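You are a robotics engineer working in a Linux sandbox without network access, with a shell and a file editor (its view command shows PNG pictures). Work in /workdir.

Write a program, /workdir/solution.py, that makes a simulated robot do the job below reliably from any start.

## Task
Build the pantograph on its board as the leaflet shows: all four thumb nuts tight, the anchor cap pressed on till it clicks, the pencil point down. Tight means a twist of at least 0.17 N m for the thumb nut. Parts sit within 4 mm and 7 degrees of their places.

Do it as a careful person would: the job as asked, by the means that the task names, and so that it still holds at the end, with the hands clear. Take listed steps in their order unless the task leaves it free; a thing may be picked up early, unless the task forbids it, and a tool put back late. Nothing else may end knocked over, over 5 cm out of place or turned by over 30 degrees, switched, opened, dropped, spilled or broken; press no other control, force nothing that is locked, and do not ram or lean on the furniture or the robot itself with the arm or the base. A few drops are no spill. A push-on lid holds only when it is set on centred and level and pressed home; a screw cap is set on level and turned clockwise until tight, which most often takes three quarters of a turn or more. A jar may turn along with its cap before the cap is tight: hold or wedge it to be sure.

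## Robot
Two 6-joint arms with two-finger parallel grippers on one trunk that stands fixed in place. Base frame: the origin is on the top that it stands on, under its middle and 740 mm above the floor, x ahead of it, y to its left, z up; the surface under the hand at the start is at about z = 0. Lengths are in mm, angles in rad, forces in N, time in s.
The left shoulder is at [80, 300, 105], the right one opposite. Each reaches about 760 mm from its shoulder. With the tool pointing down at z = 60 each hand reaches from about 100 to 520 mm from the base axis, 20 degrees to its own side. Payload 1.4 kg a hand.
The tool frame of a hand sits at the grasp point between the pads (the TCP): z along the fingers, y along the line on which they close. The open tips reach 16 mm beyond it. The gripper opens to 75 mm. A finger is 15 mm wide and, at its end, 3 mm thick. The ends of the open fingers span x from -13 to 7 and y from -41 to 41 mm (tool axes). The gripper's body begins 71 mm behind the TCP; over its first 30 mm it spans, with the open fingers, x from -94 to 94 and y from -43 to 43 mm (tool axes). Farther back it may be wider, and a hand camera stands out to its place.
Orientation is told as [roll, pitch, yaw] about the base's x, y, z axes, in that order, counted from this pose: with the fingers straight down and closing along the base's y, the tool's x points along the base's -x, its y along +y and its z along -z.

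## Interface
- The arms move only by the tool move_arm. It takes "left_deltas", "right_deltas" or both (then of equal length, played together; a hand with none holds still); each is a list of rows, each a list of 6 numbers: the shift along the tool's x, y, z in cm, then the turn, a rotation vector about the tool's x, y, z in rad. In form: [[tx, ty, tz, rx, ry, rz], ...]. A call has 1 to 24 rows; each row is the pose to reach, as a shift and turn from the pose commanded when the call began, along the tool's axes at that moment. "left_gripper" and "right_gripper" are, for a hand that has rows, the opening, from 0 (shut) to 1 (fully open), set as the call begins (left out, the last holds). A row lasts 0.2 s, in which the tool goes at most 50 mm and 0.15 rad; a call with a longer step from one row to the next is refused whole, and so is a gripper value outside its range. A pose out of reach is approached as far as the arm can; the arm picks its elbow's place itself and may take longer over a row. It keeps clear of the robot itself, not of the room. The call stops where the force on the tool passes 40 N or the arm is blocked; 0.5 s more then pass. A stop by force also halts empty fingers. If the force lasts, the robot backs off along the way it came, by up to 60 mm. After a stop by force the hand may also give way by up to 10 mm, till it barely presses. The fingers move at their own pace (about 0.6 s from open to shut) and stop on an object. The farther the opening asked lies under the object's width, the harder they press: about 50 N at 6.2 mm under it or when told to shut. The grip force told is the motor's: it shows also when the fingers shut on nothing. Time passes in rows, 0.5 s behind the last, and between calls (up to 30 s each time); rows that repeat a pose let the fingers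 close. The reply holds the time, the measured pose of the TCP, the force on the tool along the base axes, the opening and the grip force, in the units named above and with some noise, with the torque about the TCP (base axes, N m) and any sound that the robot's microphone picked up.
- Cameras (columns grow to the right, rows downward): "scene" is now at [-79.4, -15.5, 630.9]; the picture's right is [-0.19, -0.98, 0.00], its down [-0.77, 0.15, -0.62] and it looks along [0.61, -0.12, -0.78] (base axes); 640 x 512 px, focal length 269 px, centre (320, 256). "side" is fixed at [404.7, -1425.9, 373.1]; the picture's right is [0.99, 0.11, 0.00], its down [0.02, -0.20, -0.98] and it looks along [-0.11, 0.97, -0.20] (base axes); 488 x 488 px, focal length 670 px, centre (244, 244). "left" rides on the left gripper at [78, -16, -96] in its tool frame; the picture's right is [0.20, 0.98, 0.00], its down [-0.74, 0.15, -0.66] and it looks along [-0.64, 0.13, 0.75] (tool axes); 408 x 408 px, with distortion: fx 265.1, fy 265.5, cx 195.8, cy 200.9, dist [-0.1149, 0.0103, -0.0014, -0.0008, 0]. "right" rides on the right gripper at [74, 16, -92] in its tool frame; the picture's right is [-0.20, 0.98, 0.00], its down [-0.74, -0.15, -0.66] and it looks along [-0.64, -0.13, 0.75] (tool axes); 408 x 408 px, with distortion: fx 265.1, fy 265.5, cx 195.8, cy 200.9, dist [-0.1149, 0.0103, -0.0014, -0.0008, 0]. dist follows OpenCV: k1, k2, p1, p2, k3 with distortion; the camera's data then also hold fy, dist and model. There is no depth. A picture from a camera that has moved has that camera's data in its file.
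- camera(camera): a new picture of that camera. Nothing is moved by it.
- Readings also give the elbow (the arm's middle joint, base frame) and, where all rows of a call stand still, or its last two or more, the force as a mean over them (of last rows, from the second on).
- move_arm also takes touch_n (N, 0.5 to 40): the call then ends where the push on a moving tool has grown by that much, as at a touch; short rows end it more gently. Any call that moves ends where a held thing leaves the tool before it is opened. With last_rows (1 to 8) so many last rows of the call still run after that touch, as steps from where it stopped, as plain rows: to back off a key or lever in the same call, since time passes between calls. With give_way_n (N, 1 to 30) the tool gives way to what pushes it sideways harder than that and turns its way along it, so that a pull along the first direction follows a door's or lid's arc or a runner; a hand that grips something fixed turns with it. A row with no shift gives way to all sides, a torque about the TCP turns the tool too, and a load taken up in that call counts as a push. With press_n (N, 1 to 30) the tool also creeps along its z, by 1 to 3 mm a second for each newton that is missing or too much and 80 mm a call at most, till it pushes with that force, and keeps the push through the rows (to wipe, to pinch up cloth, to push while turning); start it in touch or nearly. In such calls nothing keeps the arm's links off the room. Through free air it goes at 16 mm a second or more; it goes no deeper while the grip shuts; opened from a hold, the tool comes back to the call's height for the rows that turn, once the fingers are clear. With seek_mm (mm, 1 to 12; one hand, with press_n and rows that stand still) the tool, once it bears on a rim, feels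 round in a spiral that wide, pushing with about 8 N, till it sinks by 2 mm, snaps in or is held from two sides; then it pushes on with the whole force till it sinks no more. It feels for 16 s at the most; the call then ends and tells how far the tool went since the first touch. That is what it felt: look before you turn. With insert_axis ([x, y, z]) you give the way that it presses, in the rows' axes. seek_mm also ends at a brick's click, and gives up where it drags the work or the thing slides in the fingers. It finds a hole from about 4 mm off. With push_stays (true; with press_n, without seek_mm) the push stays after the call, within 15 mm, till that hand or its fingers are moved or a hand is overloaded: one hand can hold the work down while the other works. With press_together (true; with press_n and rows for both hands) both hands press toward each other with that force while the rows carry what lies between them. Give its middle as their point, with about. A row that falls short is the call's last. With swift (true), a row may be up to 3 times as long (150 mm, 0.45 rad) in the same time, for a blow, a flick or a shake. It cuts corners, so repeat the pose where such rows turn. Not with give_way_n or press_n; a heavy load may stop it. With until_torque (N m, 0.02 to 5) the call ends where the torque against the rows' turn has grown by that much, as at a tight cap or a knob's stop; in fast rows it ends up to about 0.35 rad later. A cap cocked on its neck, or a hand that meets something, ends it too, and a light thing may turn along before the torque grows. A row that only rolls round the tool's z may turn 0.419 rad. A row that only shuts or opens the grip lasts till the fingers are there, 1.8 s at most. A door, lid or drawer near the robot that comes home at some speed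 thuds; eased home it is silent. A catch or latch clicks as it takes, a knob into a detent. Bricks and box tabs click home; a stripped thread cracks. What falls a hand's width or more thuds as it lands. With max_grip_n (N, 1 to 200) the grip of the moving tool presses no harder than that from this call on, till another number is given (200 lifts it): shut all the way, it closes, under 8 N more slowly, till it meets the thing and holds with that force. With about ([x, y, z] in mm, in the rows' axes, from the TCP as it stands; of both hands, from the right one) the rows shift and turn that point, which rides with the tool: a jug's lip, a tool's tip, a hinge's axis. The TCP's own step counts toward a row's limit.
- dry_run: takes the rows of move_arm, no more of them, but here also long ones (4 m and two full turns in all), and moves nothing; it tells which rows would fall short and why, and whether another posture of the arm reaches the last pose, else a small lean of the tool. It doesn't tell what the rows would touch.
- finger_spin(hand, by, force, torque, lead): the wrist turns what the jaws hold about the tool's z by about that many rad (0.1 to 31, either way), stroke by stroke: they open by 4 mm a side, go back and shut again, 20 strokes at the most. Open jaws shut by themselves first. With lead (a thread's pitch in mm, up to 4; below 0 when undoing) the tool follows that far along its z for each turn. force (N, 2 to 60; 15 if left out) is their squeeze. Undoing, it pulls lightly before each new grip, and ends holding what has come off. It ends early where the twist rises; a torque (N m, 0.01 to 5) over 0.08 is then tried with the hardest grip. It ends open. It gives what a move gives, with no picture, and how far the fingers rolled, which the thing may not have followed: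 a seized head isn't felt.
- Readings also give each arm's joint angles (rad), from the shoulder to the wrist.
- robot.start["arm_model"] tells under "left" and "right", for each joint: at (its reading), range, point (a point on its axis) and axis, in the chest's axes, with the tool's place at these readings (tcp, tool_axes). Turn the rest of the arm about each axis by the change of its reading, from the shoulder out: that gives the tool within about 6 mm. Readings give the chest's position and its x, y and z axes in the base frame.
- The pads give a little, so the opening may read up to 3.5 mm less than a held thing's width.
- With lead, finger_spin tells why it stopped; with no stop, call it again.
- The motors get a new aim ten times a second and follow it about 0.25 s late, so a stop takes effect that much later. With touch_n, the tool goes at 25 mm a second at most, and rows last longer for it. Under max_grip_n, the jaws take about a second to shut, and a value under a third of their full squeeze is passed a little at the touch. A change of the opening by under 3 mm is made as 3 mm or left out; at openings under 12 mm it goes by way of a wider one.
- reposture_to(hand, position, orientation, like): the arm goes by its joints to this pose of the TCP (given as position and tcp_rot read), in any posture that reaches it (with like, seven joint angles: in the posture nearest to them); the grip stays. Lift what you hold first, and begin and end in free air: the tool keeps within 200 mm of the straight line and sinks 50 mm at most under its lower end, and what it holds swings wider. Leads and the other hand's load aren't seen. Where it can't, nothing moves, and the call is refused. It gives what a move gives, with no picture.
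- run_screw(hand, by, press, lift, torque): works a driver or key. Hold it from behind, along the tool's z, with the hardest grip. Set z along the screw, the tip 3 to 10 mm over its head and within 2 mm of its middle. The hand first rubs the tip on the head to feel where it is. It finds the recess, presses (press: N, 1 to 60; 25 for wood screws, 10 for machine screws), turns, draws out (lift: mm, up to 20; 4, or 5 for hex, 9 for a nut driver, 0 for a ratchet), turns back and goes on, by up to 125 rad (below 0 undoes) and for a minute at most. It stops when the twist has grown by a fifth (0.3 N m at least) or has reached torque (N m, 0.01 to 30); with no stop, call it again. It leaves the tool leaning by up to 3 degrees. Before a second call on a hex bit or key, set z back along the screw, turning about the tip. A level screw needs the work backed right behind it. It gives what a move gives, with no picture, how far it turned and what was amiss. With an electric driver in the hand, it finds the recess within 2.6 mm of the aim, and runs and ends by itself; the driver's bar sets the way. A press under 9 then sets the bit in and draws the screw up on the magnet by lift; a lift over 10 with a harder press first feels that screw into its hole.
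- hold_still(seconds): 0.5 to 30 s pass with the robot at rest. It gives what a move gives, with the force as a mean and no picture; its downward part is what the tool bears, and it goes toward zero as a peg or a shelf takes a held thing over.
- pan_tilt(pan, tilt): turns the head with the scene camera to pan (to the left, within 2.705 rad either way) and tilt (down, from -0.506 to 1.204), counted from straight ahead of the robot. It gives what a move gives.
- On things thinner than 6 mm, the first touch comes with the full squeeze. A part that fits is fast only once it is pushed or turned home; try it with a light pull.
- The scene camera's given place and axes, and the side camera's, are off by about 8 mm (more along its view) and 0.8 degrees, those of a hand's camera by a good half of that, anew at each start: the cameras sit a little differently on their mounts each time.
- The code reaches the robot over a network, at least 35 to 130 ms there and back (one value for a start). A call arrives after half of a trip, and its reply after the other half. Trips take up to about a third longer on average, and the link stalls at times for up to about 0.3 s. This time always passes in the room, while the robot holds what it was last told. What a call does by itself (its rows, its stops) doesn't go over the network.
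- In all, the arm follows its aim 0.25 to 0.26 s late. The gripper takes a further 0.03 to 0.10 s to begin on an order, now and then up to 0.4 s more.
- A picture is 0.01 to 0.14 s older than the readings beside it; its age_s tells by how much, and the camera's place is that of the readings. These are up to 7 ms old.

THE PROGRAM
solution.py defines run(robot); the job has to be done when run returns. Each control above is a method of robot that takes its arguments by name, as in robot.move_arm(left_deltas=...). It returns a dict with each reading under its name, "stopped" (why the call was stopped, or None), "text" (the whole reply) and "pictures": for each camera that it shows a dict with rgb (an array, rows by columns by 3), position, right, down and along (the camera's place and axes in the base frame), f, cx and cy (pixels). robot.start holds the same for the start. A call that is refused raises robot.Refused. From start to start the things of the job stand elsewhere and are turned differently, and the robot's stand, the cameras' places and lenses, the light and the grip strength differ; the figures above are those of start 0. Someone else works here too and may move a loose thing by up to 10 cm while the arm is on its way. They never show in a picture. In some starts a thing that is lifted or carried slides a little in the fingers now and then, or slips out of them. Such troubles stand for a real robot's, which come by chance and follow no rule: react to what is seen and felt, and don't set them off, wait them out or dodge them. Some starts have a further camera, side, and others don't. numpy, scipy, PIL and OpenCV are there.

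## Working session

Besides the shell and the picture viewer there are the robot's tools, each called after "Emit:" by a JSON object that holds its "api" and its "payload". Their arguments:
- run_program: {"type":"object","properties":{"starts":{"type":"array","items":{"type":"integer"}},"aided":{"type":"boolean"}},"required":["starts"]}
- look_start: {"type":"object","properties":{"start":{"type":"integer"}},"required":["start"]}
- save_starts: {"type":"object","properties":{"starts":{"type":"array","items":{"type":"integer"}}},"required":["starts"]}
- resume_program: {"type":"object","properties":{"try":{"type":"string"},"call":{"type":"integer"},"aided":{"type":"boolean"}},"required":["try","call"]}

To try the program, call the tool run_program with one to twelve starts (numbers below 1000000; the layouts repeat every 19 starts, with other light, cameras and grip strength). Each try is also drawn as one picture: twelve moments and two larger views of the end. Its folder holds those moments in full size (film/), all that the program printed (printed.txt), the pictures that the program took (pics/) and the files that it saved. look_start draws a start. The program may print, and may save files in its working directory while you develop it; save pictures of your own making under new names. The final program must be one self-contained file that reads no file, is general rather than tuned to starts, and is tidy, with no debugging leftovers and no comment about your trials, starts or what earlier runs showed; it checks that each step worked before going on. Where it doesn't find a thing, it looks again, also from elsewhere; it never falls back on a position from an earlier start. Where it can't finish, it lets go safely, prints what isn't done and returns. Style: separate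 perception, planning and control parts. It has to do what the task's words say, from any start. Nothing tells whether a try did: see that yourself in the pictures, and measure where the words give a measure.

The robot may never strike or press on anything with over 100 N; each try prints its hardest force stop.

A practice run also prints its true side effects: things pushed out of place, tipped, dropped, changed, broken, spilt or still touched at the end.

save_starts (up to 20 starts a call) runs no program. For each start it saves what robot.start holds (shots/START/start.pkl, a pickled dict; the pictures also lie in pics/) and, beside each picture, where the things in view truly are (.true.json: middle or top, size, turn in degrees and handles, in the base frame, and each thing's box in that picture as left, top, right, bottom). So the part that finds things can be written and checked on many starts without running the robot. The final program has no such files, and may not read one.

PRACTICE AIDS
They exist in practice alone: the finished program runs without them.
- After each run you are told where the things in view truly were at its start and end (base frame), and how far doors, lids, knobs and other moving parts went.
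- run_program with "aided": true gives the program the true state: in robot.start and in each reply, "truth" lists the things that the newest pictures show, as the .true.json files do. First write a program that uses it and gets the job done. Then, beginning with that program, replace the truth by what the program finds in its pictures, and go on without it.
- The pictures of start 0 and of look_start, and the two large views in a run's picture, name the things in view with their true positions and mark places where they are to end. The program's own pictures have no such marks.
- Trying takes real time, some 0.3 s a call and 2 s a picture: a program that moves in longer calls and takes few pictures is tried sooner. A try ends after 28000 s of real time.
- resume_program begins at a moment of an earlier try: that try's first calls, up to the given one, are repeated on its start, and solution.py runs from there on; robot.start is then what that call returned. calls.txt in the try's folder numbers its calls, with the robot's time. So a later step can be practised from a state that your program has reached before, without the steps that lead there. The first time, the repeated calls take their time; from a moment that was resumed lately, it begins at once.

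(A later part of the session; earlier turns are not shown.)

```bash
cd /workdir; cat src/i_skills.py
```

```text
# ======================================================================================================
# Control: getting about, and finding a part with the hands' cameras
# ======================================================================================================

PARKED = np.array([1.65, 0.25, -0.1, -0.15, 0, 0])
OVER_ALL = 130.0
SEARCH_PLACES = [np.array([x, y, 10.0]) for y in (0, -170, 170, -340, 340, -510, 510) for x in (200, 370)]


def travel(hand, goal, width=None, lowest=0.0):
    """Takes the hand to a pose in free air."""
    up, down = route(hand, goal, hand.width if width is None else width, lowest)
    hand.parked = False
    if np.abs(up[-1] - hand.joints).max() > 0.02:
        hand.follow(hand.pace(up, STEADY * 1.5))
    legs = [hand.pace(down[:1], FAST)]
    if np.abs(down[-1] - down[0]).max() > 0.02:
        legs.append(hand.pace(down, STEADY * 1.5, down[0]))
    hand.follow(np.vstack(legs), width)


def park(hand):
    """Raises the hand and swings it out to its own side."""
    if not hand.parked:
        travel(hand, forward(hand.name, PARKED * [SIDE[hand.name], 1, 1, 1, 1, 1])[0], lowest=OVER_ALL)
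        hand.parked = True


def go(hand, goal, width=None):
    """Travels, with the other hand out of the way."""
    park(hand.other)
    travel(hand, goal, width)


def overview(bench):
    """Surveys the table with both arms out of the picture, and from other sides if anything is missing."""
    for hand in bench.hands:
        park(hand)
    bench.astray = False
    for pan in (0.0, -0.4, 0.4):
        bench.survey(pan)
        if all(body.known for body in bench.boards + bench.parts):
            return
    if not all(board.known for board in bench.boards):
        raise Setback('the boards are not found')


def view_twice(bench, place, distance, hands=None):
    """Takes a hand to two viewpoints of a place, and yields it at each."""
    hand, poses = viewpoints(bench, place, distance, hands or bench.hands)
    for pose in poses:
        go(hand, pose, OPEN_WIDTH)
        yield hand


def inspect(bench, part, place, follow=True):
    """Looks at a place from two sides and finds out how the part lies there; False if it is not there."""
    bench.forget(part)
    guesses = None
    for hand in view_twice(bench, place, 95 if part.kind.is_bar else 70):
        bench.look(hand)
        if guesses is None:
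            sighting = bench.sight(part, place)
            if sighting is None:
                return False
            if follow and apart(place_of(sighting), place) > 45:
                return inspect(bench, part, place_of(sighting), False)
            guesses = bench.guesses(part, sighting)
        guesses = bench.weed(guesses, 12)
        log_guesses(bench, guesses)  # DEV
    if guesses and guesses[0].score > 0.55 and not guesses[0].ends.all():
        end = carry(bench.pose(guesses[0].near) @ guesses[0].pose, end_patches(part)[np.abs(guesses[0].ends).argmin(), 0])
        for hand in view_twice(bench, end, 95):
            bench.look(hand)
            guesses = bench.weed(guesses, 12)
            log_guesses(bench, guesses)  # DEV
            if not guesses or guesses[0].ends.all():
                break
    if not guesses or guesses[0].score < 0.55:
        bench.forget(part)
        return False
    bench.adopt(guesses[0])
    say('ADOPTED', part.name, truth_of(bench, part))  # DEV
    bench.find_parts(part)
    return True


def locate(bench, part):
    """Makes sure of how the part lies. Where it is not, looks for it from the head, and then all over the table."""
    last = bench.middle(part) if part.known else bench.home(part)
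    if part.known and inspect(bench, part, last):
        return
    overview(bench)
    for place in ([bench.middle(part)] if part.known else []) + sorted(SEARCH_PLACES, key=lambda place: apart(place, last)):
        try:
            if inspect(bench, part, place):
                return
        except Setback:
            bench.forget(part)
    raise Setback(f'the {part.name} is not found')


# ======================================================================================================
# Control: taking parts and setting them down
# ======================================================================================================

LOOSE = np.array([1.0, 1.0, 1.2, 0.02, 0.02, 0.03])
ROUGH = np.array([2.5, 2.5, 3.0, 0.04, 0.04, 0.06])


def close_on(hand, kind):
    hand.set_width(0)
    hand.set_width(0)
    say('gripped', hand.width, hand.squeeze)  # DEV
    if not holds(hand, kind):
        hand.set_width(kind.width + PLAY_TO_GRIP)
        raise Setback('the grip has missed')


def holds(hand, kind):
    return max(kind.width - 4.5, 1.5) < hand.width < kind.width + 2


def take(bench, part, transfer):
    hand, grip, kind = transfer.hand, transfer.grip, part.kind
    bench.world.restate(part, inverse(bench.pose(part)) @ transfer.source)
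    go(hand, bench.pose(part) @ grip @ shift(0, 0, -50), kind.width + PLAY_TO_GRIP)
    fit = bench.look(hand, part, sliding(bench.pose(part), 4, 0.05))
    for back, speed, tolerance in ((22, STEADY, ROUGH), (0, SLOW, LOOSE)):
        if not fit.good and not bench.shows(part):
            raise Setback(f'the {part.name} is no longer where it was')
        hand.glide(bench.pose(part) @ grip @ shift(0, 0, -back), speed)
        fit = bench.look(hand, part, sliding(bench.pose(part), 2, 0.03))
        hand.trim(bench.pose(part) @ grip @ shift(0, 0, -back), Z * 10, tolerance)
    bench.look(hand, part)
    say('before grip', truth_of(bench, part))  # DEV
    close_on(hand, kind)
    bench.gripped(hand, part, grip)
    hand.glide(shift(0, 0, lift_for(part)) @ hand.tool, SLOW)
    check_grip(bench, hand)


def check_grip(bench, hand):
    """Measures how the part sits in the jaws, where it may have slid."""
    part = hand.held
    if not holds(hand, part.kind):
        raise Setback(f'the {part.name} has slipped out')
    axes = adjoint(inverse(part.pose) @ shift(0, 0, 10))
    bench.world.doubt(part, axes @ spread(0.4, 0.1, 0.4, 0.003, 0.01, 0.003) @ axes.T)
    bench.world.doubt(part, spread(0, 0, 0, 0, 0, 0.05 * part.kind.is_pivot))
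    before = part.pose  # DEV
    bench.look(hand, part, axes @ spread(3, 0.2, 3, 0.01, 0.12, 0.01) @ axes.T)
    say('grip check', twist_of(inverse(before) @ part.pose) * [1, 1, 1, 1e3, 1e3, 1e3], truth_of(bench, part))  # DEV


def let_go(bench, hand, back=30):
    part = hand.held
    hand.relax(part.kind.width + PLAY_TO_GRIP, rows=2)
    bench.world.hand_over(part, None)
    hand.held = None
    hand.glide(hand.tool @ shift(0, 0, -back), STEADY)


def set_down(bench, hand, target):
    """Lays the held part on the table."""
    part = hand.held
    travel(hand, shift(0, 0, 25) @ target @ inverse(part.pose))
    check_grip(bench, hand)
    goal = shift(0, 0, 4) @ target @ inverse(part.pose)
    hand.glide(goal)
    hand.trim(goal, Z * 10, ROUGH)
    hand.sink(carry(bench.pose(part), part.kind.skin)[:, 2].min() + 1, place_of(part.pose))
    say('set down', truth_of(bench, part))  # DEV
    let_go(bench, hand)


def push_clear(bench, part, noise):
    """Shoves a part to a freer place."""
    hand, width, start, way = plan_push(bench, part, noise)
    pose, near = bench.pose(part), bench.board_near(bench.middle(part))
    legs = np.linspace(0, 1, int(np.linalg.norm(way) / 35) + 2)
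    goals = [inverse(bench.pose(near)) @ shift(*step) @ start for step in [Z * 24, *np.outer(legs, way)]]
    go(hand, shift(0, 0, 45) @ start, width)
    bench.forget(part)
    for goal in goals:
        bench.look(hand)
        hand.glide(bench.pose(near) @ goal)
        hand.trim(bench.pose(near) @ goal, Z * 10, ROUGH * 0.7, tries=3)
    hand.glide(shift(*(Z * 35 - 8 * unit(way))) @ hand.tool, STEADY)
    bench.lay(part, shift(*way) @ pose, sliding(pose, 10, 0.3))


# ======================================================================================================
# Control: fitting parts in
# ======================================================================================================

# Where a part does not go in, it is tried a little to each side, or turned if it is a pivot.
ASIDE = [shift(x, y) for x, y in ((0, 0), (0, 0), (0.8, 0), (-0.8, 0), (0, 0.8), (0, -0.8))]
ASKEW = [turn(Z * angle * DEG) for angle in (0, 0, 12, -12, 24, -24)]


def facing(part, pose, target):
    """The target, turned about its axis to the one of the part's equal poses that is nearest to this pose."""
    relative = inverse(target) @ pose
    yaw = np.arctan2(relative[1, 0] - relative[0, 1], relative[0, 0] + relative[1, 1])
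    return target @ turn(Z * (yaw - wrap(yaw, 2 * np.pi / part.kind.turns) if part.kind.turns else yaw))


def offset_from(bench, part, seat):
    """The twist from the seat to the part."""
    return twist_of(inverse(facing(part, bench.pose(part), seat.pose(bench))) @ bench.pose(part))


def tool_for(bench, part, seat, height):
    """The tool's pose with which the held part is at a height over its seat."""
    return shift(0, 0, height) @ facing(part, bench.pose(part), seat.pose(bench)) @ inverse(part.pose)


def offset_seen(bench, hand, seat):
    """The held part's offset after a look. Only a bar is long enough to be measured well so near to its seat."""
    bench.look(hand, hand.held if hand.held.kind.is_bar else None)
    say('offset', offset_from(bench, hand.held, seat) * [1, 1, 1, 1e3, 1e3, 1e3], truth_of(bench, hand.held))  # DEV
    return offset_from(bench, hand.held, seat)


def line_up(bench, hand, seat):
    """Jogs the held part till a sink of a few millimetres will take it into its seat's mouth; gives that gap."""
    part = hand.held
    for attempt in range(12):
        if offset_seen(bench, hand, seat)[2] < seat.entry + 0.5:
            hand.glide(shift(0, 0, seat.entry + 5 - offset_from(bench, part, seat)[2]) @ hand.tool)
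        for jog in range(3):
            goal, point = tool_for(bench, part, seat, seat.entry), place_of(part.pose)
            gap = offset_from(bench, part, seat)[2] - seat.entry
            error, rates = hand.error_at(goal, point, hand.sunk(gap, point))
            error[2] = 4.0 - gap
            say('line up', error * [1, 1, 1, 1e3, 1e3, 1e3])  # DEV
            if not hand.correct(error, rates, seat.tolerance * (1 + 0.05 * attempt)):
                if not jog:
                    return gap
                break
            if np.all(np.abs(error) < 3 * seat.tolerance):
                break
    raise Setback(f'the {part.name} could not be lined up')


def lower_in(bench, hand, seat, gap):
    """Lowers the lined-up part as far as it goes without force; tells whether that is as far as it should."""
    part, point = hand.held, place_of(hand.held.pose)
    if seat.entry > 12:
        hand.sink(gap + 5, point)
        offset_seen(bench, hand, seat)
        for height in np.linspace(seat.entry - 5, 2, int(seat.entry / 12) + 1)[1:]:
            hand.glide(tool_for(bench, part, seat, height), 12)
            if offset_seen(bench, hand, seat)[2] > height + 5:
                return False
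    for push in (1.5, 3.5):
        hand.sink(offset_from(bench, part, seat)[2] - max(seat.rest - 2, 0), point, push)
        say('sunk', push)  # DEV
        offset = offset_seen(bench, hand, seat)
        if offset[2] < seat.rest + 2.5:
            return np.linalg.norm(offset[:2]) < 2.5
    return False


def insert(bench, hand, seat, target):
    """Brings the held part into its seat, still held."""
    part = hand.held
    hover = max(seat.entry + 20, 42 * part.kind.is_pivot)
    travel(hand, shift(0, 0, hover) @ target @ inverse(part.pose))
    try:
        for seat.trial in ASKEW if part.kind.is_pivot else ASIDE:
            check_grip(bench, hand)
            hand.glide(tool_for(bench, part, seat, seat.entry + 4))
            if lower_in(bench, hand, seat, line_up(bench, hand, seat)):
                return
            tell('NOT IN', part.name)  # DEV
            bench.unsettle(bench.board, 1, 0.005)
            hand.glide(shift(0, 0, hover - offset_from(bench, part, seat)[2]) @ hand.tool)
    finally:
        seat.trial = np.eye(4)
    raise Setback(f'the {part.name} does not go in')


def leave_seated(bench, hand, seat, height=0.0):
    """Lets go of the part, and looks whether it sits where it belongs."""
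    part = hand.held
    let_go(bench, hand)
    pose = shift(0, 0, height) @ facing(part, bench.pose(part), seat.pose(bench))
    bench.world.put(part, bench.board, inverse(bench.pose(bench.board)) @ pose, seat.play)
    bench.unsettle(bench.board, 1, 0.005)
    bench.seated.append(part)
    seat.part = part
    if not bench.look(hand, part).good:
        confirm(bench, seat)
    say('SEATED', part.name, offset_from(bench, part, seat) * [1, 1, 1, 1e3, 1e3, 1e3], truth_of(bench, part))  # DEV


def confirm(bench, seat):
    """Looks at a seat from other sides; a part that is not seen in it counts as loose again."""
    part = seat.part
    if not any(bench.look(hand, part).good for hand in view_twice(bench, bench.middle(part), 70)):
        bench.seated.remove(part)
        seat.part = None
        raise Setback(f'the {part.name} is not in its place')


# ======================================================================================================
# Control: screwing the nuts down
# ======================================================================================================

# In N m. The first two count beyond the joints' friction, the last is a reading with that friction in it.
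SNUG_TORQUE, TIGHT_TORQUE, PROOF_TORQUE = 0.1, 0.22, 0.34
REGRIP = np.array([0.6, 0.6, 1.0, 0.015, 0.015, 0.1])
TURNING_WIDTH = 2 * NUT_RADIUS + 18


def twist(hand, centre, angle, step, torque):
    """Turns what the hand grips clockwise round an upright axis; True if that has ended at the torque."""
    path = hand.screw(centre, angle, step)
    if len(path) < 2:
        raise Setback('the hand cannot turn the nut')
    aims = hand.leading(path + np.eye(6)[1] * 0.006)
    before = hand.tool  # DEV
    stopped = hand.send(aims + aims[-1:], until_torque=torque)
    say('twist %.0f of %.0f' % (-twist_of(hand.tool @ inverse(before))[5] / DEG % 360, angle / DEG), step, stopped, 'T', hand.reply[hand.name + '_torque'], 'F', hand.reply[hand.name + '_contact_force'], hand.width)  # DEV
    return stopped


def withstands(hand, centre):
    """Leans on a tightened nut degree by degree; True once it holds the proof torque."""
    path = hand.screw(centre, 20 * DEG, 1 * DEG)
    for aim in hand.leading(path)[2:-1] if len(path) > 4 else []:
        hand.send([aim] * 3)
        say('proof', hand.reply[hand.name + '_torque'], 'lag %.0f turned %.1f' % ((hand.aim - hand.joints)[5] * 1e3, (path[0] - hand.joints)[5] / DEG))  # DEV
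        if hand.reply[hand.name + '_torque'][2] > PROOF_TORQUE:
            return True
    return False


def swing_back(hand, centre, start):
    """Takes the open hand back round the nut to the start of a stroke, raised so that it keeps off the bars."""
    angle, raised = twist_of(start @ inverse(hand.tool) @ turn(-Z * 1.5))[5] + 1.5, shift(0, 0, 7) @ start
    arc = [hand.nearest(about(centre, turn(Z * (turned - angle))) @ raised) for turned in np.r_[0, eased(angle, 0.3)]]
    hand.follow(np.vstack([hand.pace(arc[:1], STEADY)[:-1], arc[1:-1], hand.pace([arc[-1], hand.nearest(start)], SLOW, arc[-2])]))


def tighten(bench, seat):
    """Screws a nut down stroke by stroke. Once it is snug, a slow stroke brings it to the torque."""
    nut, snug = seat.part, False
    hand, start, angle = plan_stroke(bench, nut, shift(*place_of(bench.pose(nut))))
    grip = shift(*-place_of(bench.pose(nut))) @ start

    def stance(back=0):
        return shift(*place_of(bench.pose(nut))) @ grip @ shift(0, 0, -back)

    say('STROKE', hand.name, angle / DEG, hand.model.joints_to_read(start))  # DEV
    go(hand, stance(22), TURNING_WIDTH)
    bench.look(hand, nut)
    hand.trim(stance(22), Z * 10, ROUGH)
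    hand.glide(stance())
    for _ in range(int(9 * 2 * np.pi / angle) + 4):
        seen = bench.look(hand, nut).good
        hand.trim(stance(), Z * 10, REGRIP)
        close_on(hand, nut.kind)
        stopped = twist(hand, bench.middle(nut), angle, *((0.035, TIGHT_TORQUE) if snug else (0.14, SNUG_TORQUE)))
        tight, snug = snug and stopped and withstands(hand, bench.middle(nut)), stopped
        hand.relax(TURNING_WIDTH, rows=2)
        bench.world.doubt(nut, spread(0.4, 0.4, 0.7, 0.005, 0.005, 0))
        bench.unsettle(bench.board, 0.7, 0.005)
        seen |= bench.look(hand, nut).good
        say('nut', offset_from(bench, nut, seat) * [1, 1, 1, 1e3, 1e3, 1e3], truth_of(bench, nut))  # DEV
        if tight or not seen:
            hand.glide(hand.tool @ shift(0, 0, -30), STEADY)
            if not tight:
                confirm(bench, seat)
            break
        swing_back(hand, bench.middle(nut), stance())
    if not tight or offset_from(bench, nut, seat)[2] > 3:
        raise Setback('a thumb nut is not tight')
```

```bash
cd /workdir; cat src/j_job.py src/g_planning.py
```

```text
# ======================================================================================================
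# The job: the leaflet's steps in their order
# ======================================================================================================

LOWER_LEVEL, UPPER_LEVEL = SEAT, SEAT + BAR_THICKNESS
STUD_TOP = POCKET_FLOOR + PIVOT_HEIGHT
ATTEMPTS = 7
MISHAPS = (Setback, ArithmeticError, LookupError, ValueError)


class Seat:
    """Where a part belongs on the board, and the part once it is there. mouth is the height at which it begins to go
    in, and rest how far over its place it may stop while it is held. tolerance tells how well it has to be
    lined up and play how loosely it sits. guide is another seat with a point of its part, which this one follows."""

    def __init__(self, name, label, place, mouth, tolerance, play, rest=0.0, guide=None):
        self.name, self.label, self.place, self.entry = name, label, place, mouth - place[2, 3]
        self.tolerance, self.play, self.rest, self.guide = np.array(tolerance), spread(*play), rest, guide
        self.part, self.transfer, self.trial, self.done = None, None, np.eye(4), False

    def pose(self, bench):
        pose = bench.pose(bench.board) @ self.place
        if self.guide:
            seat, point = self.guide
            pose[:2, 3] = carry(bench.pose(seat.part), point)[:2]
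        return pose @ self.trial


def leaflet_steps():
    def bar(name, first, second, level):
        (x, y), (dx, dy) = np.add(SITES[first], SITES[second]) / 2, np.subtract(SITES[second], SITES[first])
        return Seat(name, f'the {name} from the {first} to the {second} place', shift(x, y, level) @ turn(Z * np.arctan2(dy, dx)),
                    STUD_TOP, (0.4, 0.4, 1.5, 0.012, 0.012, 0.005), (0.6, 0.6, 0.3, 0.01, 0.005, 0.006))

    pivots = {site: Seat('tracer pivot' if site == 'tracer' else 'black pivot', f'the pivot in the {site} pocket',
                         shift(*SITES[site], POCKET_FLOOR), BOARD_TOP,
                         (0.35, 0.35, 1.5, 0.02, 0.02, 0.015), (0.4, 0.4, 0.2, 0.012, 0.012, 0.03), 2) for site in JOINT_SITES}
    bars = [bar('plain long bar', 'anchor', 'top', LOWER_LEVEL), bar('short bar', 'tracer', 'right', LOWER_LEVEL),
            bar('socket bar', 'top', 'pencil', UPPER_LEVEL), bar('short bar', 'left', 'tracer', UPPER_LEVEL)]
    exact = (0.35, 0.35, 1.5, 0.015, 0.015, 0.2)
    nuts = [Seat('thumb nut', f'the thumb nut on the {site} pivot', shift(*SITES[site], UPPER_LEVEL + BAR_THICKNESS), STUD_TOP,
                 exact, (0.6, 0.6, 1, 0.02, 0.02, 0), 6, (pivots[site], Z * PIVOT_HEIGHT)) for site in JOINT_SITES]
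    cap = Seat('anchor cap', 'the anchor cap', shift(*SITES['anchor'], UPPER_LEVEL), ANCHOR_TOP, exact,
               (0.4, 0.4, 0.5, 0.02, 0.02, 0), 4)
    pencil = Seat('pencil', 'the pencil in its socket', shift(*SITES['pencil'], BOARD_TOP), UPPER_LEVEL + 22,
                  (0.6, 0.6, 1.5, 0.015, 0.015, 0.2), (2, 2, 1.5, 0.05, 0.05, 0), 2, (bars[2], X * BAR_PITCH))
    return [*pivots.values(), *bars, *nuts, cap, pencil]


def prepare(bench, attempt):
    """Finds the things, and lets each hand learn its arm's errors over the board nearest to it."""
    for hand in bench.hands:
        if not hand.parked:
            hand.glide(shift(0, 0, max(150 - hand.tool[2, 3], 0)) @ hand.tool, STEADY)
    overview(bench)
    for hand in bench.hands:
        board = bench.board_near(arm_base(hand.name) + 250 * X)
        for _ in view_twice(bench, place_of(board.pose) + Z * PINE_TOP, 115 + 10 * attempt, [hand]):
            bench.look(hand)
            bench.find_parts()


def fetch(bench, seat, attempt):
    """Takes a part for the seat. It is pushed clear first where it cannot be taken as it lies, and set down on the way
    where it has to change hands or be turned over."""
    parts = sorted((part for part in bench.loose() if part.name == seat.name), key=lambda part: not part.known)
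    part = parts[attempt // 2 % len(parts)]
    for _ in range(9):
        locate(bench, part)
        transfer = plan_transfer(bench, part, seat, min(attempt, 2))
        if transfer is None:
            push_clear(bench, part, 1 + attempt)
            continue
        seat.transfer = transfer
        take(bench, part, transfer)
        if transfer.final:
            return
        set_down(bench, transfer.hand, transfer.target)
        checkpoint(bench)  # DEV
    raise Setback(f'the {part.name} could not be brought to its place')


def fit_in(bench, seat, attempt):
    """Puts a part in its seat. A nut is given its first turn and the cap is pressed home before they are let go."""
    if seat.transfer and seat.transfer.hand.held and not seat.transfer.final:
        set_down(bench, seat.transfer.hand, seat.transfer.target)
    if not any(hand.held for hand in bench.hands):
        fetch(bench, seat, attempt)
    hand, part = seat.transfer.hand, seat.transfer.hand.held
    insert(bench, hand, seat, seat.transfer.target)
    if seat.name == 'thumb nut':
        with contextlib.suppress(Setback):
            twist(hand, bench.middle(part), sweep_of(bench, hand), 0.14, SNUG_TORQUE)
    if seat.name == 'anchor cap' and not hand.press(place_of(part.pose), np.arange(6, 47, 5)):
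        raise Setback('the anchor cap has not clicked')
    leave_seated(bench, hand, seat, seat.rest if seat.name == 'thumb nut' else 0)
    checkpoint(bench)  # DEV


def carry_out(bench, seat, attempt):
    if seat.part is None:
        fit_in(bench, seat, attempt)
    if seat.name == 'thumb nut':
        tighten(bench, seat)
    seat.done = True
    tell('DONE', seat.label[4:], attempt)  # DEV


def free_hand(bench, hand, anyhow):
    """Gets a hand clear after a setback. What it holds is set down if it will stay as it is set, or anyhow."""
    part = hand.held
    if part and not holds(hand, part.kind):
        hand.held = None
        bench.forget(part)
    if hand.held:
        hand.glide(shift(0, 0, 30) @ hand.tool)
        stop = plan_stop(bench, hand, anyhow)
        if stop is not None:
            set_down(bench, hand, stop)
    elif not hand.parked:
        hand.relax(hand.width + PLAY_TO_GRIP if hand.squeeze > 5 else None, rows=2)
        hand.glide(hand.tool @ shift(0, 0, -30), STEADY)


def persist(bench, step):
    """Tries a step again and again, with the hands freed in between; the step is told how many attempts have failed."""
    for attempt in range(ATTEMPTS):
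        try:
            if bench.astray:
                overview(bench)
            return step(attempt)
        except MISHAPS as mishap:
            log_mishap(mishap)  # DEV
            if attempt == ATTEMPTS - 1:
                raise
            for hand in bench.hands:
                with contextlib.suppress(*MISHAPS):
                    free_hand(bench, hand, False)


def work(bench, steps):
    for seat in steps:
        if not seat.done:
            persist(bench, functools.partial(carry_out, bench, seat))
            checkpoint(bench)  # DEV


def withdraw(bench):
    """Lets go of whatever is held, and takes both hands away from the work."""
    for hand in bench.hands:
        for _ in range(3):
            with contextlib.suppress(*MISHAPS):
                if hand.held or hand.squeeze > 5:
                    free_hand(bench, hand, True)
                if not hand.held:
                    park(hand)


def run(robot):
    robot = Counting(robot)  # DEV
    bench, steps = Bench(robot), leaflet_steps()
    bench.steps = steps  # DEV
    try:
        persist(bench, functools.partial(prepare, bench))
        checkpoint(bench)  # DEV
        work(bench, steps)
    except MISHAPS as mishap:
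        print(f'Stopped: {mishap}.')
    withdraw(bench)
    checkpoint(bench)  # DEV
    for seat in steps:
        if not seat.done:
            print(f'Not done: {seat.label}.')


# ======================================================================================================
# Planning: keeping clear
# ======================================================================================================

OPEN_WIDTH, TIP = 75.0, 16.0
PLAY_TO_GRIP, PUSHING_WIDTH = 14.0, 12.0
WORK_MARGIN = 0.04
STEEPEST = 58 * DEG
HOUSING_SKIN = skin_of(housing_solids(), 12)
HOUSING_EDGES = np.vstack([solid.edges[:, 0] for solid in housing_solids()])
FINGER_SKIN = np.vstack([skin_of([solid], step) for solid, step in zip(finger_solids(1), (4, 6, 10))])
FINGER_SKIN[FINGER_SKIN[:, 2] > 0, 2] *= TIP / FINGER[0, 0, 2]


def gripper_points(*widths):
    return np.vstack([(FINGER_SKIN + Y * width / 2) * [1, side, 1] for width in widths for side in (1, -1)] + [HOUSING_SKIN])


def clear_of_robot(tools):
    """For each pose, whether the gripper's housing and the wrist keep away from the mast and the arms' feet."""
    housing, wrist = (np.einsum('nij,kj->nki', tools[:, :3, :3], points) + tools[:, None, :3, 3]
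                      for points in (HOUSING_EDGES, [LINKS[5]]))
    posts = [((-10, 0), 72, 128)] + [(arm_base(hand), 90, 153) for hand in HANDS]
    return np.all([(apart(housing, post).min(1) > near) & (apart(wrist, post)[:, 0] > far) for post, near, far in posts], 0)


def strain(hand, tools, headroom=0.0):
    """How awkward it is for the arm to work at poses and up to headroom over them; infinite where it cannot."""
    low, high = (hand.model.joints_roughly(shift(0, 0, up) @ tools) for up in (0, headroom))
    margin, tilt = np.minimum(joint_margin(low), joint_margin(high)), np.arccos(np.clip(-tools[:, 2, 2], -1, 1))
    cost = (0.1 / np.clip(margin, WORK_MARGIN, 0.3) + 0.15 * low[:, 5] ** 2 + 4 * np.maximum(low[:, 1] - 0.8, 0)
            + 2.5 * tilt + 15 * np.maximum(tilt - 32 * DEG, 0))
    return np.where((margin > WORK_MARGIN) & (tilt < STEEPEST) & clear_of_robot(tools), cost, np.inf)


def route(hand, goal, width, lowest):
    """Joint readings for a way to the goal: straight up, across at the lowest clear height, straight down."""
    terrain, start = Terrain(hand.world), hand.tool
    points = gripper_points(hand.width, width)
    if hand.held:
        points = np.vstack([points, carry(hand.held.pose, hand.held.kind.skin)])
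    best = -np.inf, None
    for height in np.arange(max(min(start[2, 3], goal[2, 3]), lowest), 230, 12):
        over_start, over_goal = (shift(0, 0, max(height - pose[2, 3], 0)) @ pose for pose in (start, goal))
        try:
            up, down = hand.line(over_start), hand.line(over_goal, goal)[::-1] + hand.line(goal, goal)
        except Setback:
            continue
        swing = np.abs(up[-1] - down[0]).max()
        tools = np.array([hand.model.tool(joints) for joints in np.linspace(up[-1], down[0], int(swing / 0.025) + 2)])
        gap = min(terrain.gap(tools, points, 18).min(), 18 if clear_of_robot(tools[1:-1]).all() else 5)
        if gap >= min(18, 8 + 0.15 * np.linalg.norm(place_of(goal) - place_of(start)) + 20 * swing):
            return up, down
        best = max(best, (gap, (up, down)), key=lambda pair: pair[0])
    if best[0] < 4:
        raise Setback(f'no clear way for the {hand.name} hand')
    return best[1]


def leaning_out(hand, place, lean):
    """The turn that points a tool at a place away from the arm's foot, which lets it reach farther."""
    return turn(unit(np.cross(place - arm_base(hand.name), Z)) * lean)


def viewpoints(bench, place, distance, hands):
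    """A hand, and two poses of its tool from which its camera sees a place from different sides."""
    terrain, yaws, best = Terrain(bench.world), np.arange(24) * 15 * DEG, (np.inf, None, None)
    for hand in hands:
        ways = [(lean * DEG, farther) for lean in (0, 10, 20, 32) for farther in (0, 25, 50)]
        tools = np.array([shift(*place) @ leaning_out(hand, place, lean) @ turn(Z * yaw) @ DOWN
                          @ shift(25, 0, -distance - farther) for yaw in yaws for lean, farther in ways])
        clear = terrain.gap(shift(0, 0, -8) @ tools, gripper_points(OPEN_WIDTH), 18) >= 18
        costs = np.where(clear, strain(hand, tools), np.inf).reshape(len(yaws), -1) + [farther / 40 for _, farther in ways]
        tools, costs = tools.reshape(len(yaws), -1, 4, 4)[range(len(yaws)), costs.argmin(1)], costs.min(1)
        pairs = costs + costs[:, None] + 6 * np.maximum(90 * DEG - np.abs(wrap(yaws - yaws[:, None])), 0) + hand.parked
        if pairs.min() < best[0]:
            pair = tools[list(np.unravel_index(pairs.argmin(), pairs.shape))]
            best = pairs.min(), hand, sorted(pair, key=lambda tool: abs(hand.model.joints_roughly(tool)[5] - hand.joints[5]))
    if best[1] is None:
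        raise Setback('a place cannot be looked at')
    return best[1:]


# ======================================================================================================
# Planning: which hand takes a part, with which grip, and where it sets the part down in between
# ======================================================================================================

RELAY = 5.0
PUSH_LENGTHS = np.arange(0, 161, 10)
STOPS = [(x, y) for x in (115, 145) for y in (-90, -30, 30, 90)]


@functools.lru_cache(None)
def grips_of(kind):
    """The tool's poses in the part's axes with which it can be held, and what speaks against each."""
    grips = []
    if kind.is_bar:
        for (rank, x), depth, half, lean in itertools.product(enumerate(kind.zone), (6.0, 2.5), (0, np.pi)[:3 - kind.turns],
                                                              np.arange(-30, 31, 10) * DEG):
            back = shift(0, 0, (depth - 7 * abs(np.sin(lean))) / np.cos(lean) - TIP)
            grips.append((shift(x, 0, BAR_THICKNESS / 2) @ turn(Z * half) @ turn(Y * lean) @ DOWN @ back,
                          0.3 * rank + 0.4 * (6 - depth)))
    else:
        low, high = kind.zone
        lying = carry(kind.lying(turn(Y * 90 * DEG)), kind.middle)[2]
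        for lean in np.arange(-174, 181, 6) * DEG if high else np.arange(-90, 91, 6) * DEG:
            sin, cos = abs(np.sin(lean)), np.cos(lean)
            height = low + 6.5 * sin if cos > -0.01 else high - 6.5 * sin
            beyond = min(5 * sin, lying - 1.6 - 6.5 * abs(cos)) if sin > 0.7 else 4 * sin
            azimuths = (0, 15, 30, 45) if kind.turns and sin < 0.51 else (0, 30) if kind.turns else (0,)
            for azimuth, aside in itertools.product(azimuths, (0, 4.5, -4) if high and sin > 0.4 else (0,)):
                grips.append((turn(Z * azimuth * DEG) @ shift(-np.sign(lean) * beyond, 0, height) @ turn(Y * lean) @ DOWN
                              @ shift(aside, 0, -TIP), 0.7 * abs(aside)))
    return [np.array(column) for column in zip(*grips)]


def stances(hands, terrain, kind, grips, poses, headroom):
    """What it costs each hand to hold the part with each grip in each pose."""
    tools, points = poses[None] @ grips[:, None], gripper_points(kind.width + PLAY_TO_GRIP)
    costs = np.full((len(hands), *tools.shape[:2]), np.inf)
    fair = (-tools[..., 2, 2] > np.cos(STEEPEST)) & (np.abs(tools[..., 2, 1]) < (0.3 if kind.is_bar or kind.turns else 0.14))
    costs[:, fair] = [strain(hand, tools[fair], headroom) for hand in hands]
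    fair = np.isfinite(costs).any(0)
    if fair.any():
        touching, raised = terrain.gap(tools[fair], points, 1.5), terrain.gap(shift(0, 0, 7) @ tools[fair], points, 9)
        costs[:, fair] += np.where(touching > -0.5, 5 * np.maximum(1.2 - touching, 0) + 0.35 * (9 - raised), np.inf)
    return costs


def stops_for(terrain, kind):
    """Free places between the arms for the part. For each, the poses that it may be let go in, their cost, and the
    poses in which it then lies."""
    if kind.is_bar:
        ways = [turn(Z * yaw * DEG) for yaw in range(0, 360 // kind.turns, 15)]
    else:
        ways = [turn(Z * yaw * DEG) @ turn(Y * 90 * DEG) for yaw in range(0, 360, 45)] + [np.eye(4)] * (0 in kind.rests)
    slants = (0,) if kind.is_bar or 0 not in kind.rests else (0, 9, -9, 18, -18)
    for way in ways:
        poses = np.array([kind.lying(way @ equal @ turn(Y * slant * DEG)) for slant in slants for equal in kind.equals])
        costs = np.repeat([0.4 * (slant / 9) ** 2 for slant in slants], len(kind.equals))
        free = [shift(*stop) for stop in STOPS if terrain.gap(shift(*stop, 19) @ poses[:1], kind.skin, 18)[0] >= 18]
        for place in free if kind.is_bar else [free[k] for k in RANDOM.permutation(len(free))[:3]]:
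            yield place @ poses, costs, place @ poses[:len(kind.equals)]


def sweeps(costs):
    """For a round part's stances, through how many of its equal poses the hand can go on clockwise from each."""
    able = np.isfinite(costs)
    return np.cumprod([np.roll(able, step, -1) for step in range(able.shape[-1])], 0).sum(0) - 1


class Transfer:
    """A hand takes a part, seen in the pose source, with a grip and sets it down in the pose target."""

    def __init__(self, hand, grip, source, target, final):
        self.hand, self.grip, self.source, self.target, self.final = hand, grip, source, target, final


def plan_transfer(bench, part, seat, noise):
    """The first of the transfers that bring the part to its seat most easily, or None if it cannot be taken as it
    lies; noise gives other ones a chance."""
    kind, hands, terrain = part.kind, bench.hands, Terrain(bench.world, [part])
    grips, against = grips_of(kind)
    sources, seats = bench.pose(part) @ kind.equals, seat.pose(bench) @ kind.equals
    taking = stances(hands, terrain, kind, grips, sources, lift_for(part) - 8) + against[:, None]
    taking += noise * RANDOM.random(taking.shape[:2])[..., None] + noise * RANDOM.random(taking.shape)
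    if not np.isfinite(taking).any():
        return None
    seating = stances(hands, terrain, kind, grips, seats, seat.entry + 7)
    seating += 8 * np.maximum(np.arccos(np.clip(-grips[:, 2, 2], -1, 1)) - 15 * DEG, 0)[:, None]
    if part.name == 'thumb nut':
        seating += np.where(sweeps(seating) >= 4, 14 / np.maximum(sweeps(seating), 1), np.inf)
    endings = [(seating, seats)]
    if (taking.min(-1) + seating.min(-1)).min() > RELAY + 3:
        stops = [(stances(hands, terrain, kind, grips, poses, 12) + costs + RELAY, poses,
                  stances(hands, terrain, kind, grips, lying, 12).min(-1) + against)
                 for poses, costs, lying in stops_for(terrain, kind)]
        for _ in range(3):
            onward = np.min([costs.min(-1) for costs, _ in endings], 0)
            endings[1:] = [(costs + (again + onward).min(), poses) for costs, poses, again in stops]
    costs, poses = min(endings, key=lambda ending: (taking.min(-1) + ending[0].min(-1)).min())
    total = taking.min(-1) + costs.min(-1)
    if not np.isfinite(total.min()):
        return None
    hand, grip = np.unravel_index(total.argmin(), total.shape)
    say('PLAN', part.name, 'cost %.1f take %.1f' % (total.min(), taking[hand, grip].min()), 'direct %.1f' % (taking.min(-1) + seating.min(-1)).min(), hands[hand].name, 'final' if poses is seats else 'relay', 'grip', place_of(grips[grip]), 'lean %.0f' % (np.arctan2(-grips[grip][0, 2], -grips[grip][2, 2]) / DEG), 'q', *[hands[hand].model.joints_roughly(p @ grips[grip]) for p in (sources[taking[hand, grip].argmin()], poses[costs[hand, grip].argmin()])])  # DEV
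    return Transfer(hands[hand], grips[grip], sources[taking[hand, grip].argmin()], poses[costs[hand, grip].argmin()],
                    poses is seats)


def lift_for(part):
    return TUBE_TOP + 5 if part.name == 'pencil' else 20.0


def plan_stop(bench, hand, anyhow):
    """Where to set down what the hand holds, or None. With anyhow, it need not stay as it is set down."""
    kind, terrain = hand.held.kind, Terrain(bench.world)
    ways = [(poses, costs) for poses, costs, _ in stops_for(terrain, kind)]
    if anyhow:
        attitude = shift(*-place_of(bench.pose(hand.held))) @ bench.pose(hand.held)
        ways += [(np.array([shift(*stop) @ kind.lying(turn(Z * yaw * DEG) @ attitude) for yaw in range(0, 360, 30)]), 50)
                 for stop in STOPS]
    stops = [(stances([hand], terrain, kind, inverse(hand.held.pose)[None], poses, 12)[0, 0] + costs, poses)
             for poses, costs in ways]
    costs, poses = min(stops, key=lambda stop: stop[0].min(), default=(np.array([np.inf]), None))
    return poses[costs.argmin()] if np.isfinite(costs.min()) else None


def push_ways(bench, terrain, part):
    """For each heading, the shifts of a part along it, and how bad a place each of them leaves it in."""
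    middle, skin = bench.middle(part), carry(bench.pose(part), part.kind.skin)
    around = np.vstack([ring(18, 0), ring(30, 0)])
    for yaw in yaw_of(bench.board_near(middle).pose) + np.arange(24) * 15 * DEG:
        ways = np.outer(PUSH_LENGTHS, turn(Z * yaw)[:3, 0])
        ends = middle + ways
        sunk = np.mean(terrain.under(skin + ways[:, None]) > skin[:, 2] + 2.5, 1)
        free = (sunk < sunk[0] + 0.04) & (ends[:, 0] > 100) & (abs(ends[:, 1]) < max(abs(middle[1]) + 20, 400))
        reach = np.min([apart(ends, arm_base(hand)) for hand in HANDS], 0)
        crowded = np.mean(terrain.under(ends[:, None] + around) > skin[:, 2].min() + 4, 1)
        costs = PUSH_LENGTHS / 60 + 8 * crowded + 0.2 * np.maximum(np.abs(reach - 297) - 83, 0)
        yield yaw, ways, np.where(np.cumprod(free) & (PUSH_LENGTHS >= 30), costs, np.inf)


def plan_push(bench, part, noise):
    """For a part that cannot be taken where it lies: a hand, its opening, its tool's pose behind the part, and the way
    along which it shoves the part to a freer place. The part lies against the edges of the half-open fingers, or else
    against the flat of the shut ones; they pass just over the table, or else topple it by its top."""
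    terrain, middle = Terrain(bench.world, [part]), bench.middle(part)
    skin, plans = carry(bench.pose(part), part.kind.skin) - middle * [1, 1, 0], []
    pushers = [(np.pi, PUSHING_WIDTH, 0), (np.pi / 2, 0, 1.5), (-np.pi / 2, 0, 1.5)]
    heights = [(max(skin[:, 2].min(), 0) + 6, 0), (skin[:, 2].max() - 4, np.where(PUSH_LENGTHS > 40, np.inf, 5))]
    for (yaw, ways, outcome), hand in itertools.product(push_ways(bench, terrain, part), bench.hands):
        behind = (skin @ turn(Z * yaw)[:3, 0]).min() - 11
        for (spin, width, against), lean in itertools.product(pushers, np.arange(-24, 25, 12) * DEG):
            attitude = leaning_out(hand, middle, lean) @ turn(Z * (yaw + spin)) @ DOWN @ shift(0, 0, -TIP)
            for (height, risk), aside in itertools.product(heights, (0, 3, -3, 6, -6)):
                start = shift(*middle[:2], height) @ shift(*carry(turn(Z * yaw), (behind, aside, 0))) @ attitude
                plans.append((hand, width, start, ways, outcome + against + risk + 0.3 * abs(aside) + noise * RANDOM.random()))
    best = (np.inf,)
    for hand, width, start, ways, costs in sorted(plans, key=lambda plan: plan[-1].min()):
        if costs.min() >= best[0]:
            break
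        tools = start + np.pad(ways[..., None], ((0, 0), (0, 1), (3, 0)))
        effort = np.maximum.accumulate(strain(hand, tools, 10))
        if (effort + costs).min() < best[0]:
            gaps = np.minimum.accumulate(terrain.gap(tools, gripper_points(width), 4.5))
            costs = np.where(gaps > 1, costs + effort + 0.5 * (4.5 - gaps), np.inf)
            best = min(best, (costs.min(), hand, width, start, ways[costs.argmin()]), key=lambda plan: plan[0])
    if not np.isfinite(best[0]):
        raise Setback(f'the {part.name} can be neither taken nor moved')
    say('PUSH', part.name, 'cost %.1f' % best[0], best[1].name, 'width', best[2], 'from', middle, 'tip', carry(best[3], Z * TIP) - middle * [1, 1, 0], 'z', best[3][:3, 2], 'by', best[4])  # DEV
    return best[1:]


def sweep_of(bench, hand):
    """How far the hand can turn the round part that it holds, clockwise from where it is."""
    part = hand.held
    poses = np.array([about(bench.middle(part), equal) @ bench.pose(part) for equal in part.kind.equals])
    costs = stances([hand], Terrain(bench.world), part.kind, inverse(part.pose)[None], shift(0, 0, 2) @ poses, 0)
    costs[..., 0] = 0
    return max(sweeps(costs)[0, 0, 0], 1) * 2 * np.pi / len(poses)


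def plan_stroke(bench, nut, pose):
    """The hand that can turn the nut best, its tool's pose at the start of a stroke, and the stroke's angle."""
    kind = nut.kind
    grips = np.array([shift(0, 0, 2.5) @ grip for grip, against in zip(*grips_of(kind))
                      if -grip[2, 2] > np.cos(32 * DEG) and not against])
    costs = stances(bench.hands, Terrain(bench.world, [nut]), kind, grips, pose @ kind.equals, 5)
    lengths = np.minimum(sweeps(costs), 13)
    parked = np.array([hand.parked for hand in bench.hands])[:, None, None]
    costs = np.where(lengths >= 2, 30 / np.maximum(lengths, 1) + costs.min(-1, keepdims=True) + 0.1 * costs + 0.5 * parked, np.inf)
    if not np.isfinite(costs.min()):
        raise Setback('no hand can turn a nut')
    hand, grip, start = np.unravel_index(costs.argmin(), costs.shape)
    return bench.hands[hand], pose @ kind.equals[start] @ grips[grip], lengths[hand, grip, start] * 2 * np.pi / len(kind.equals)
```

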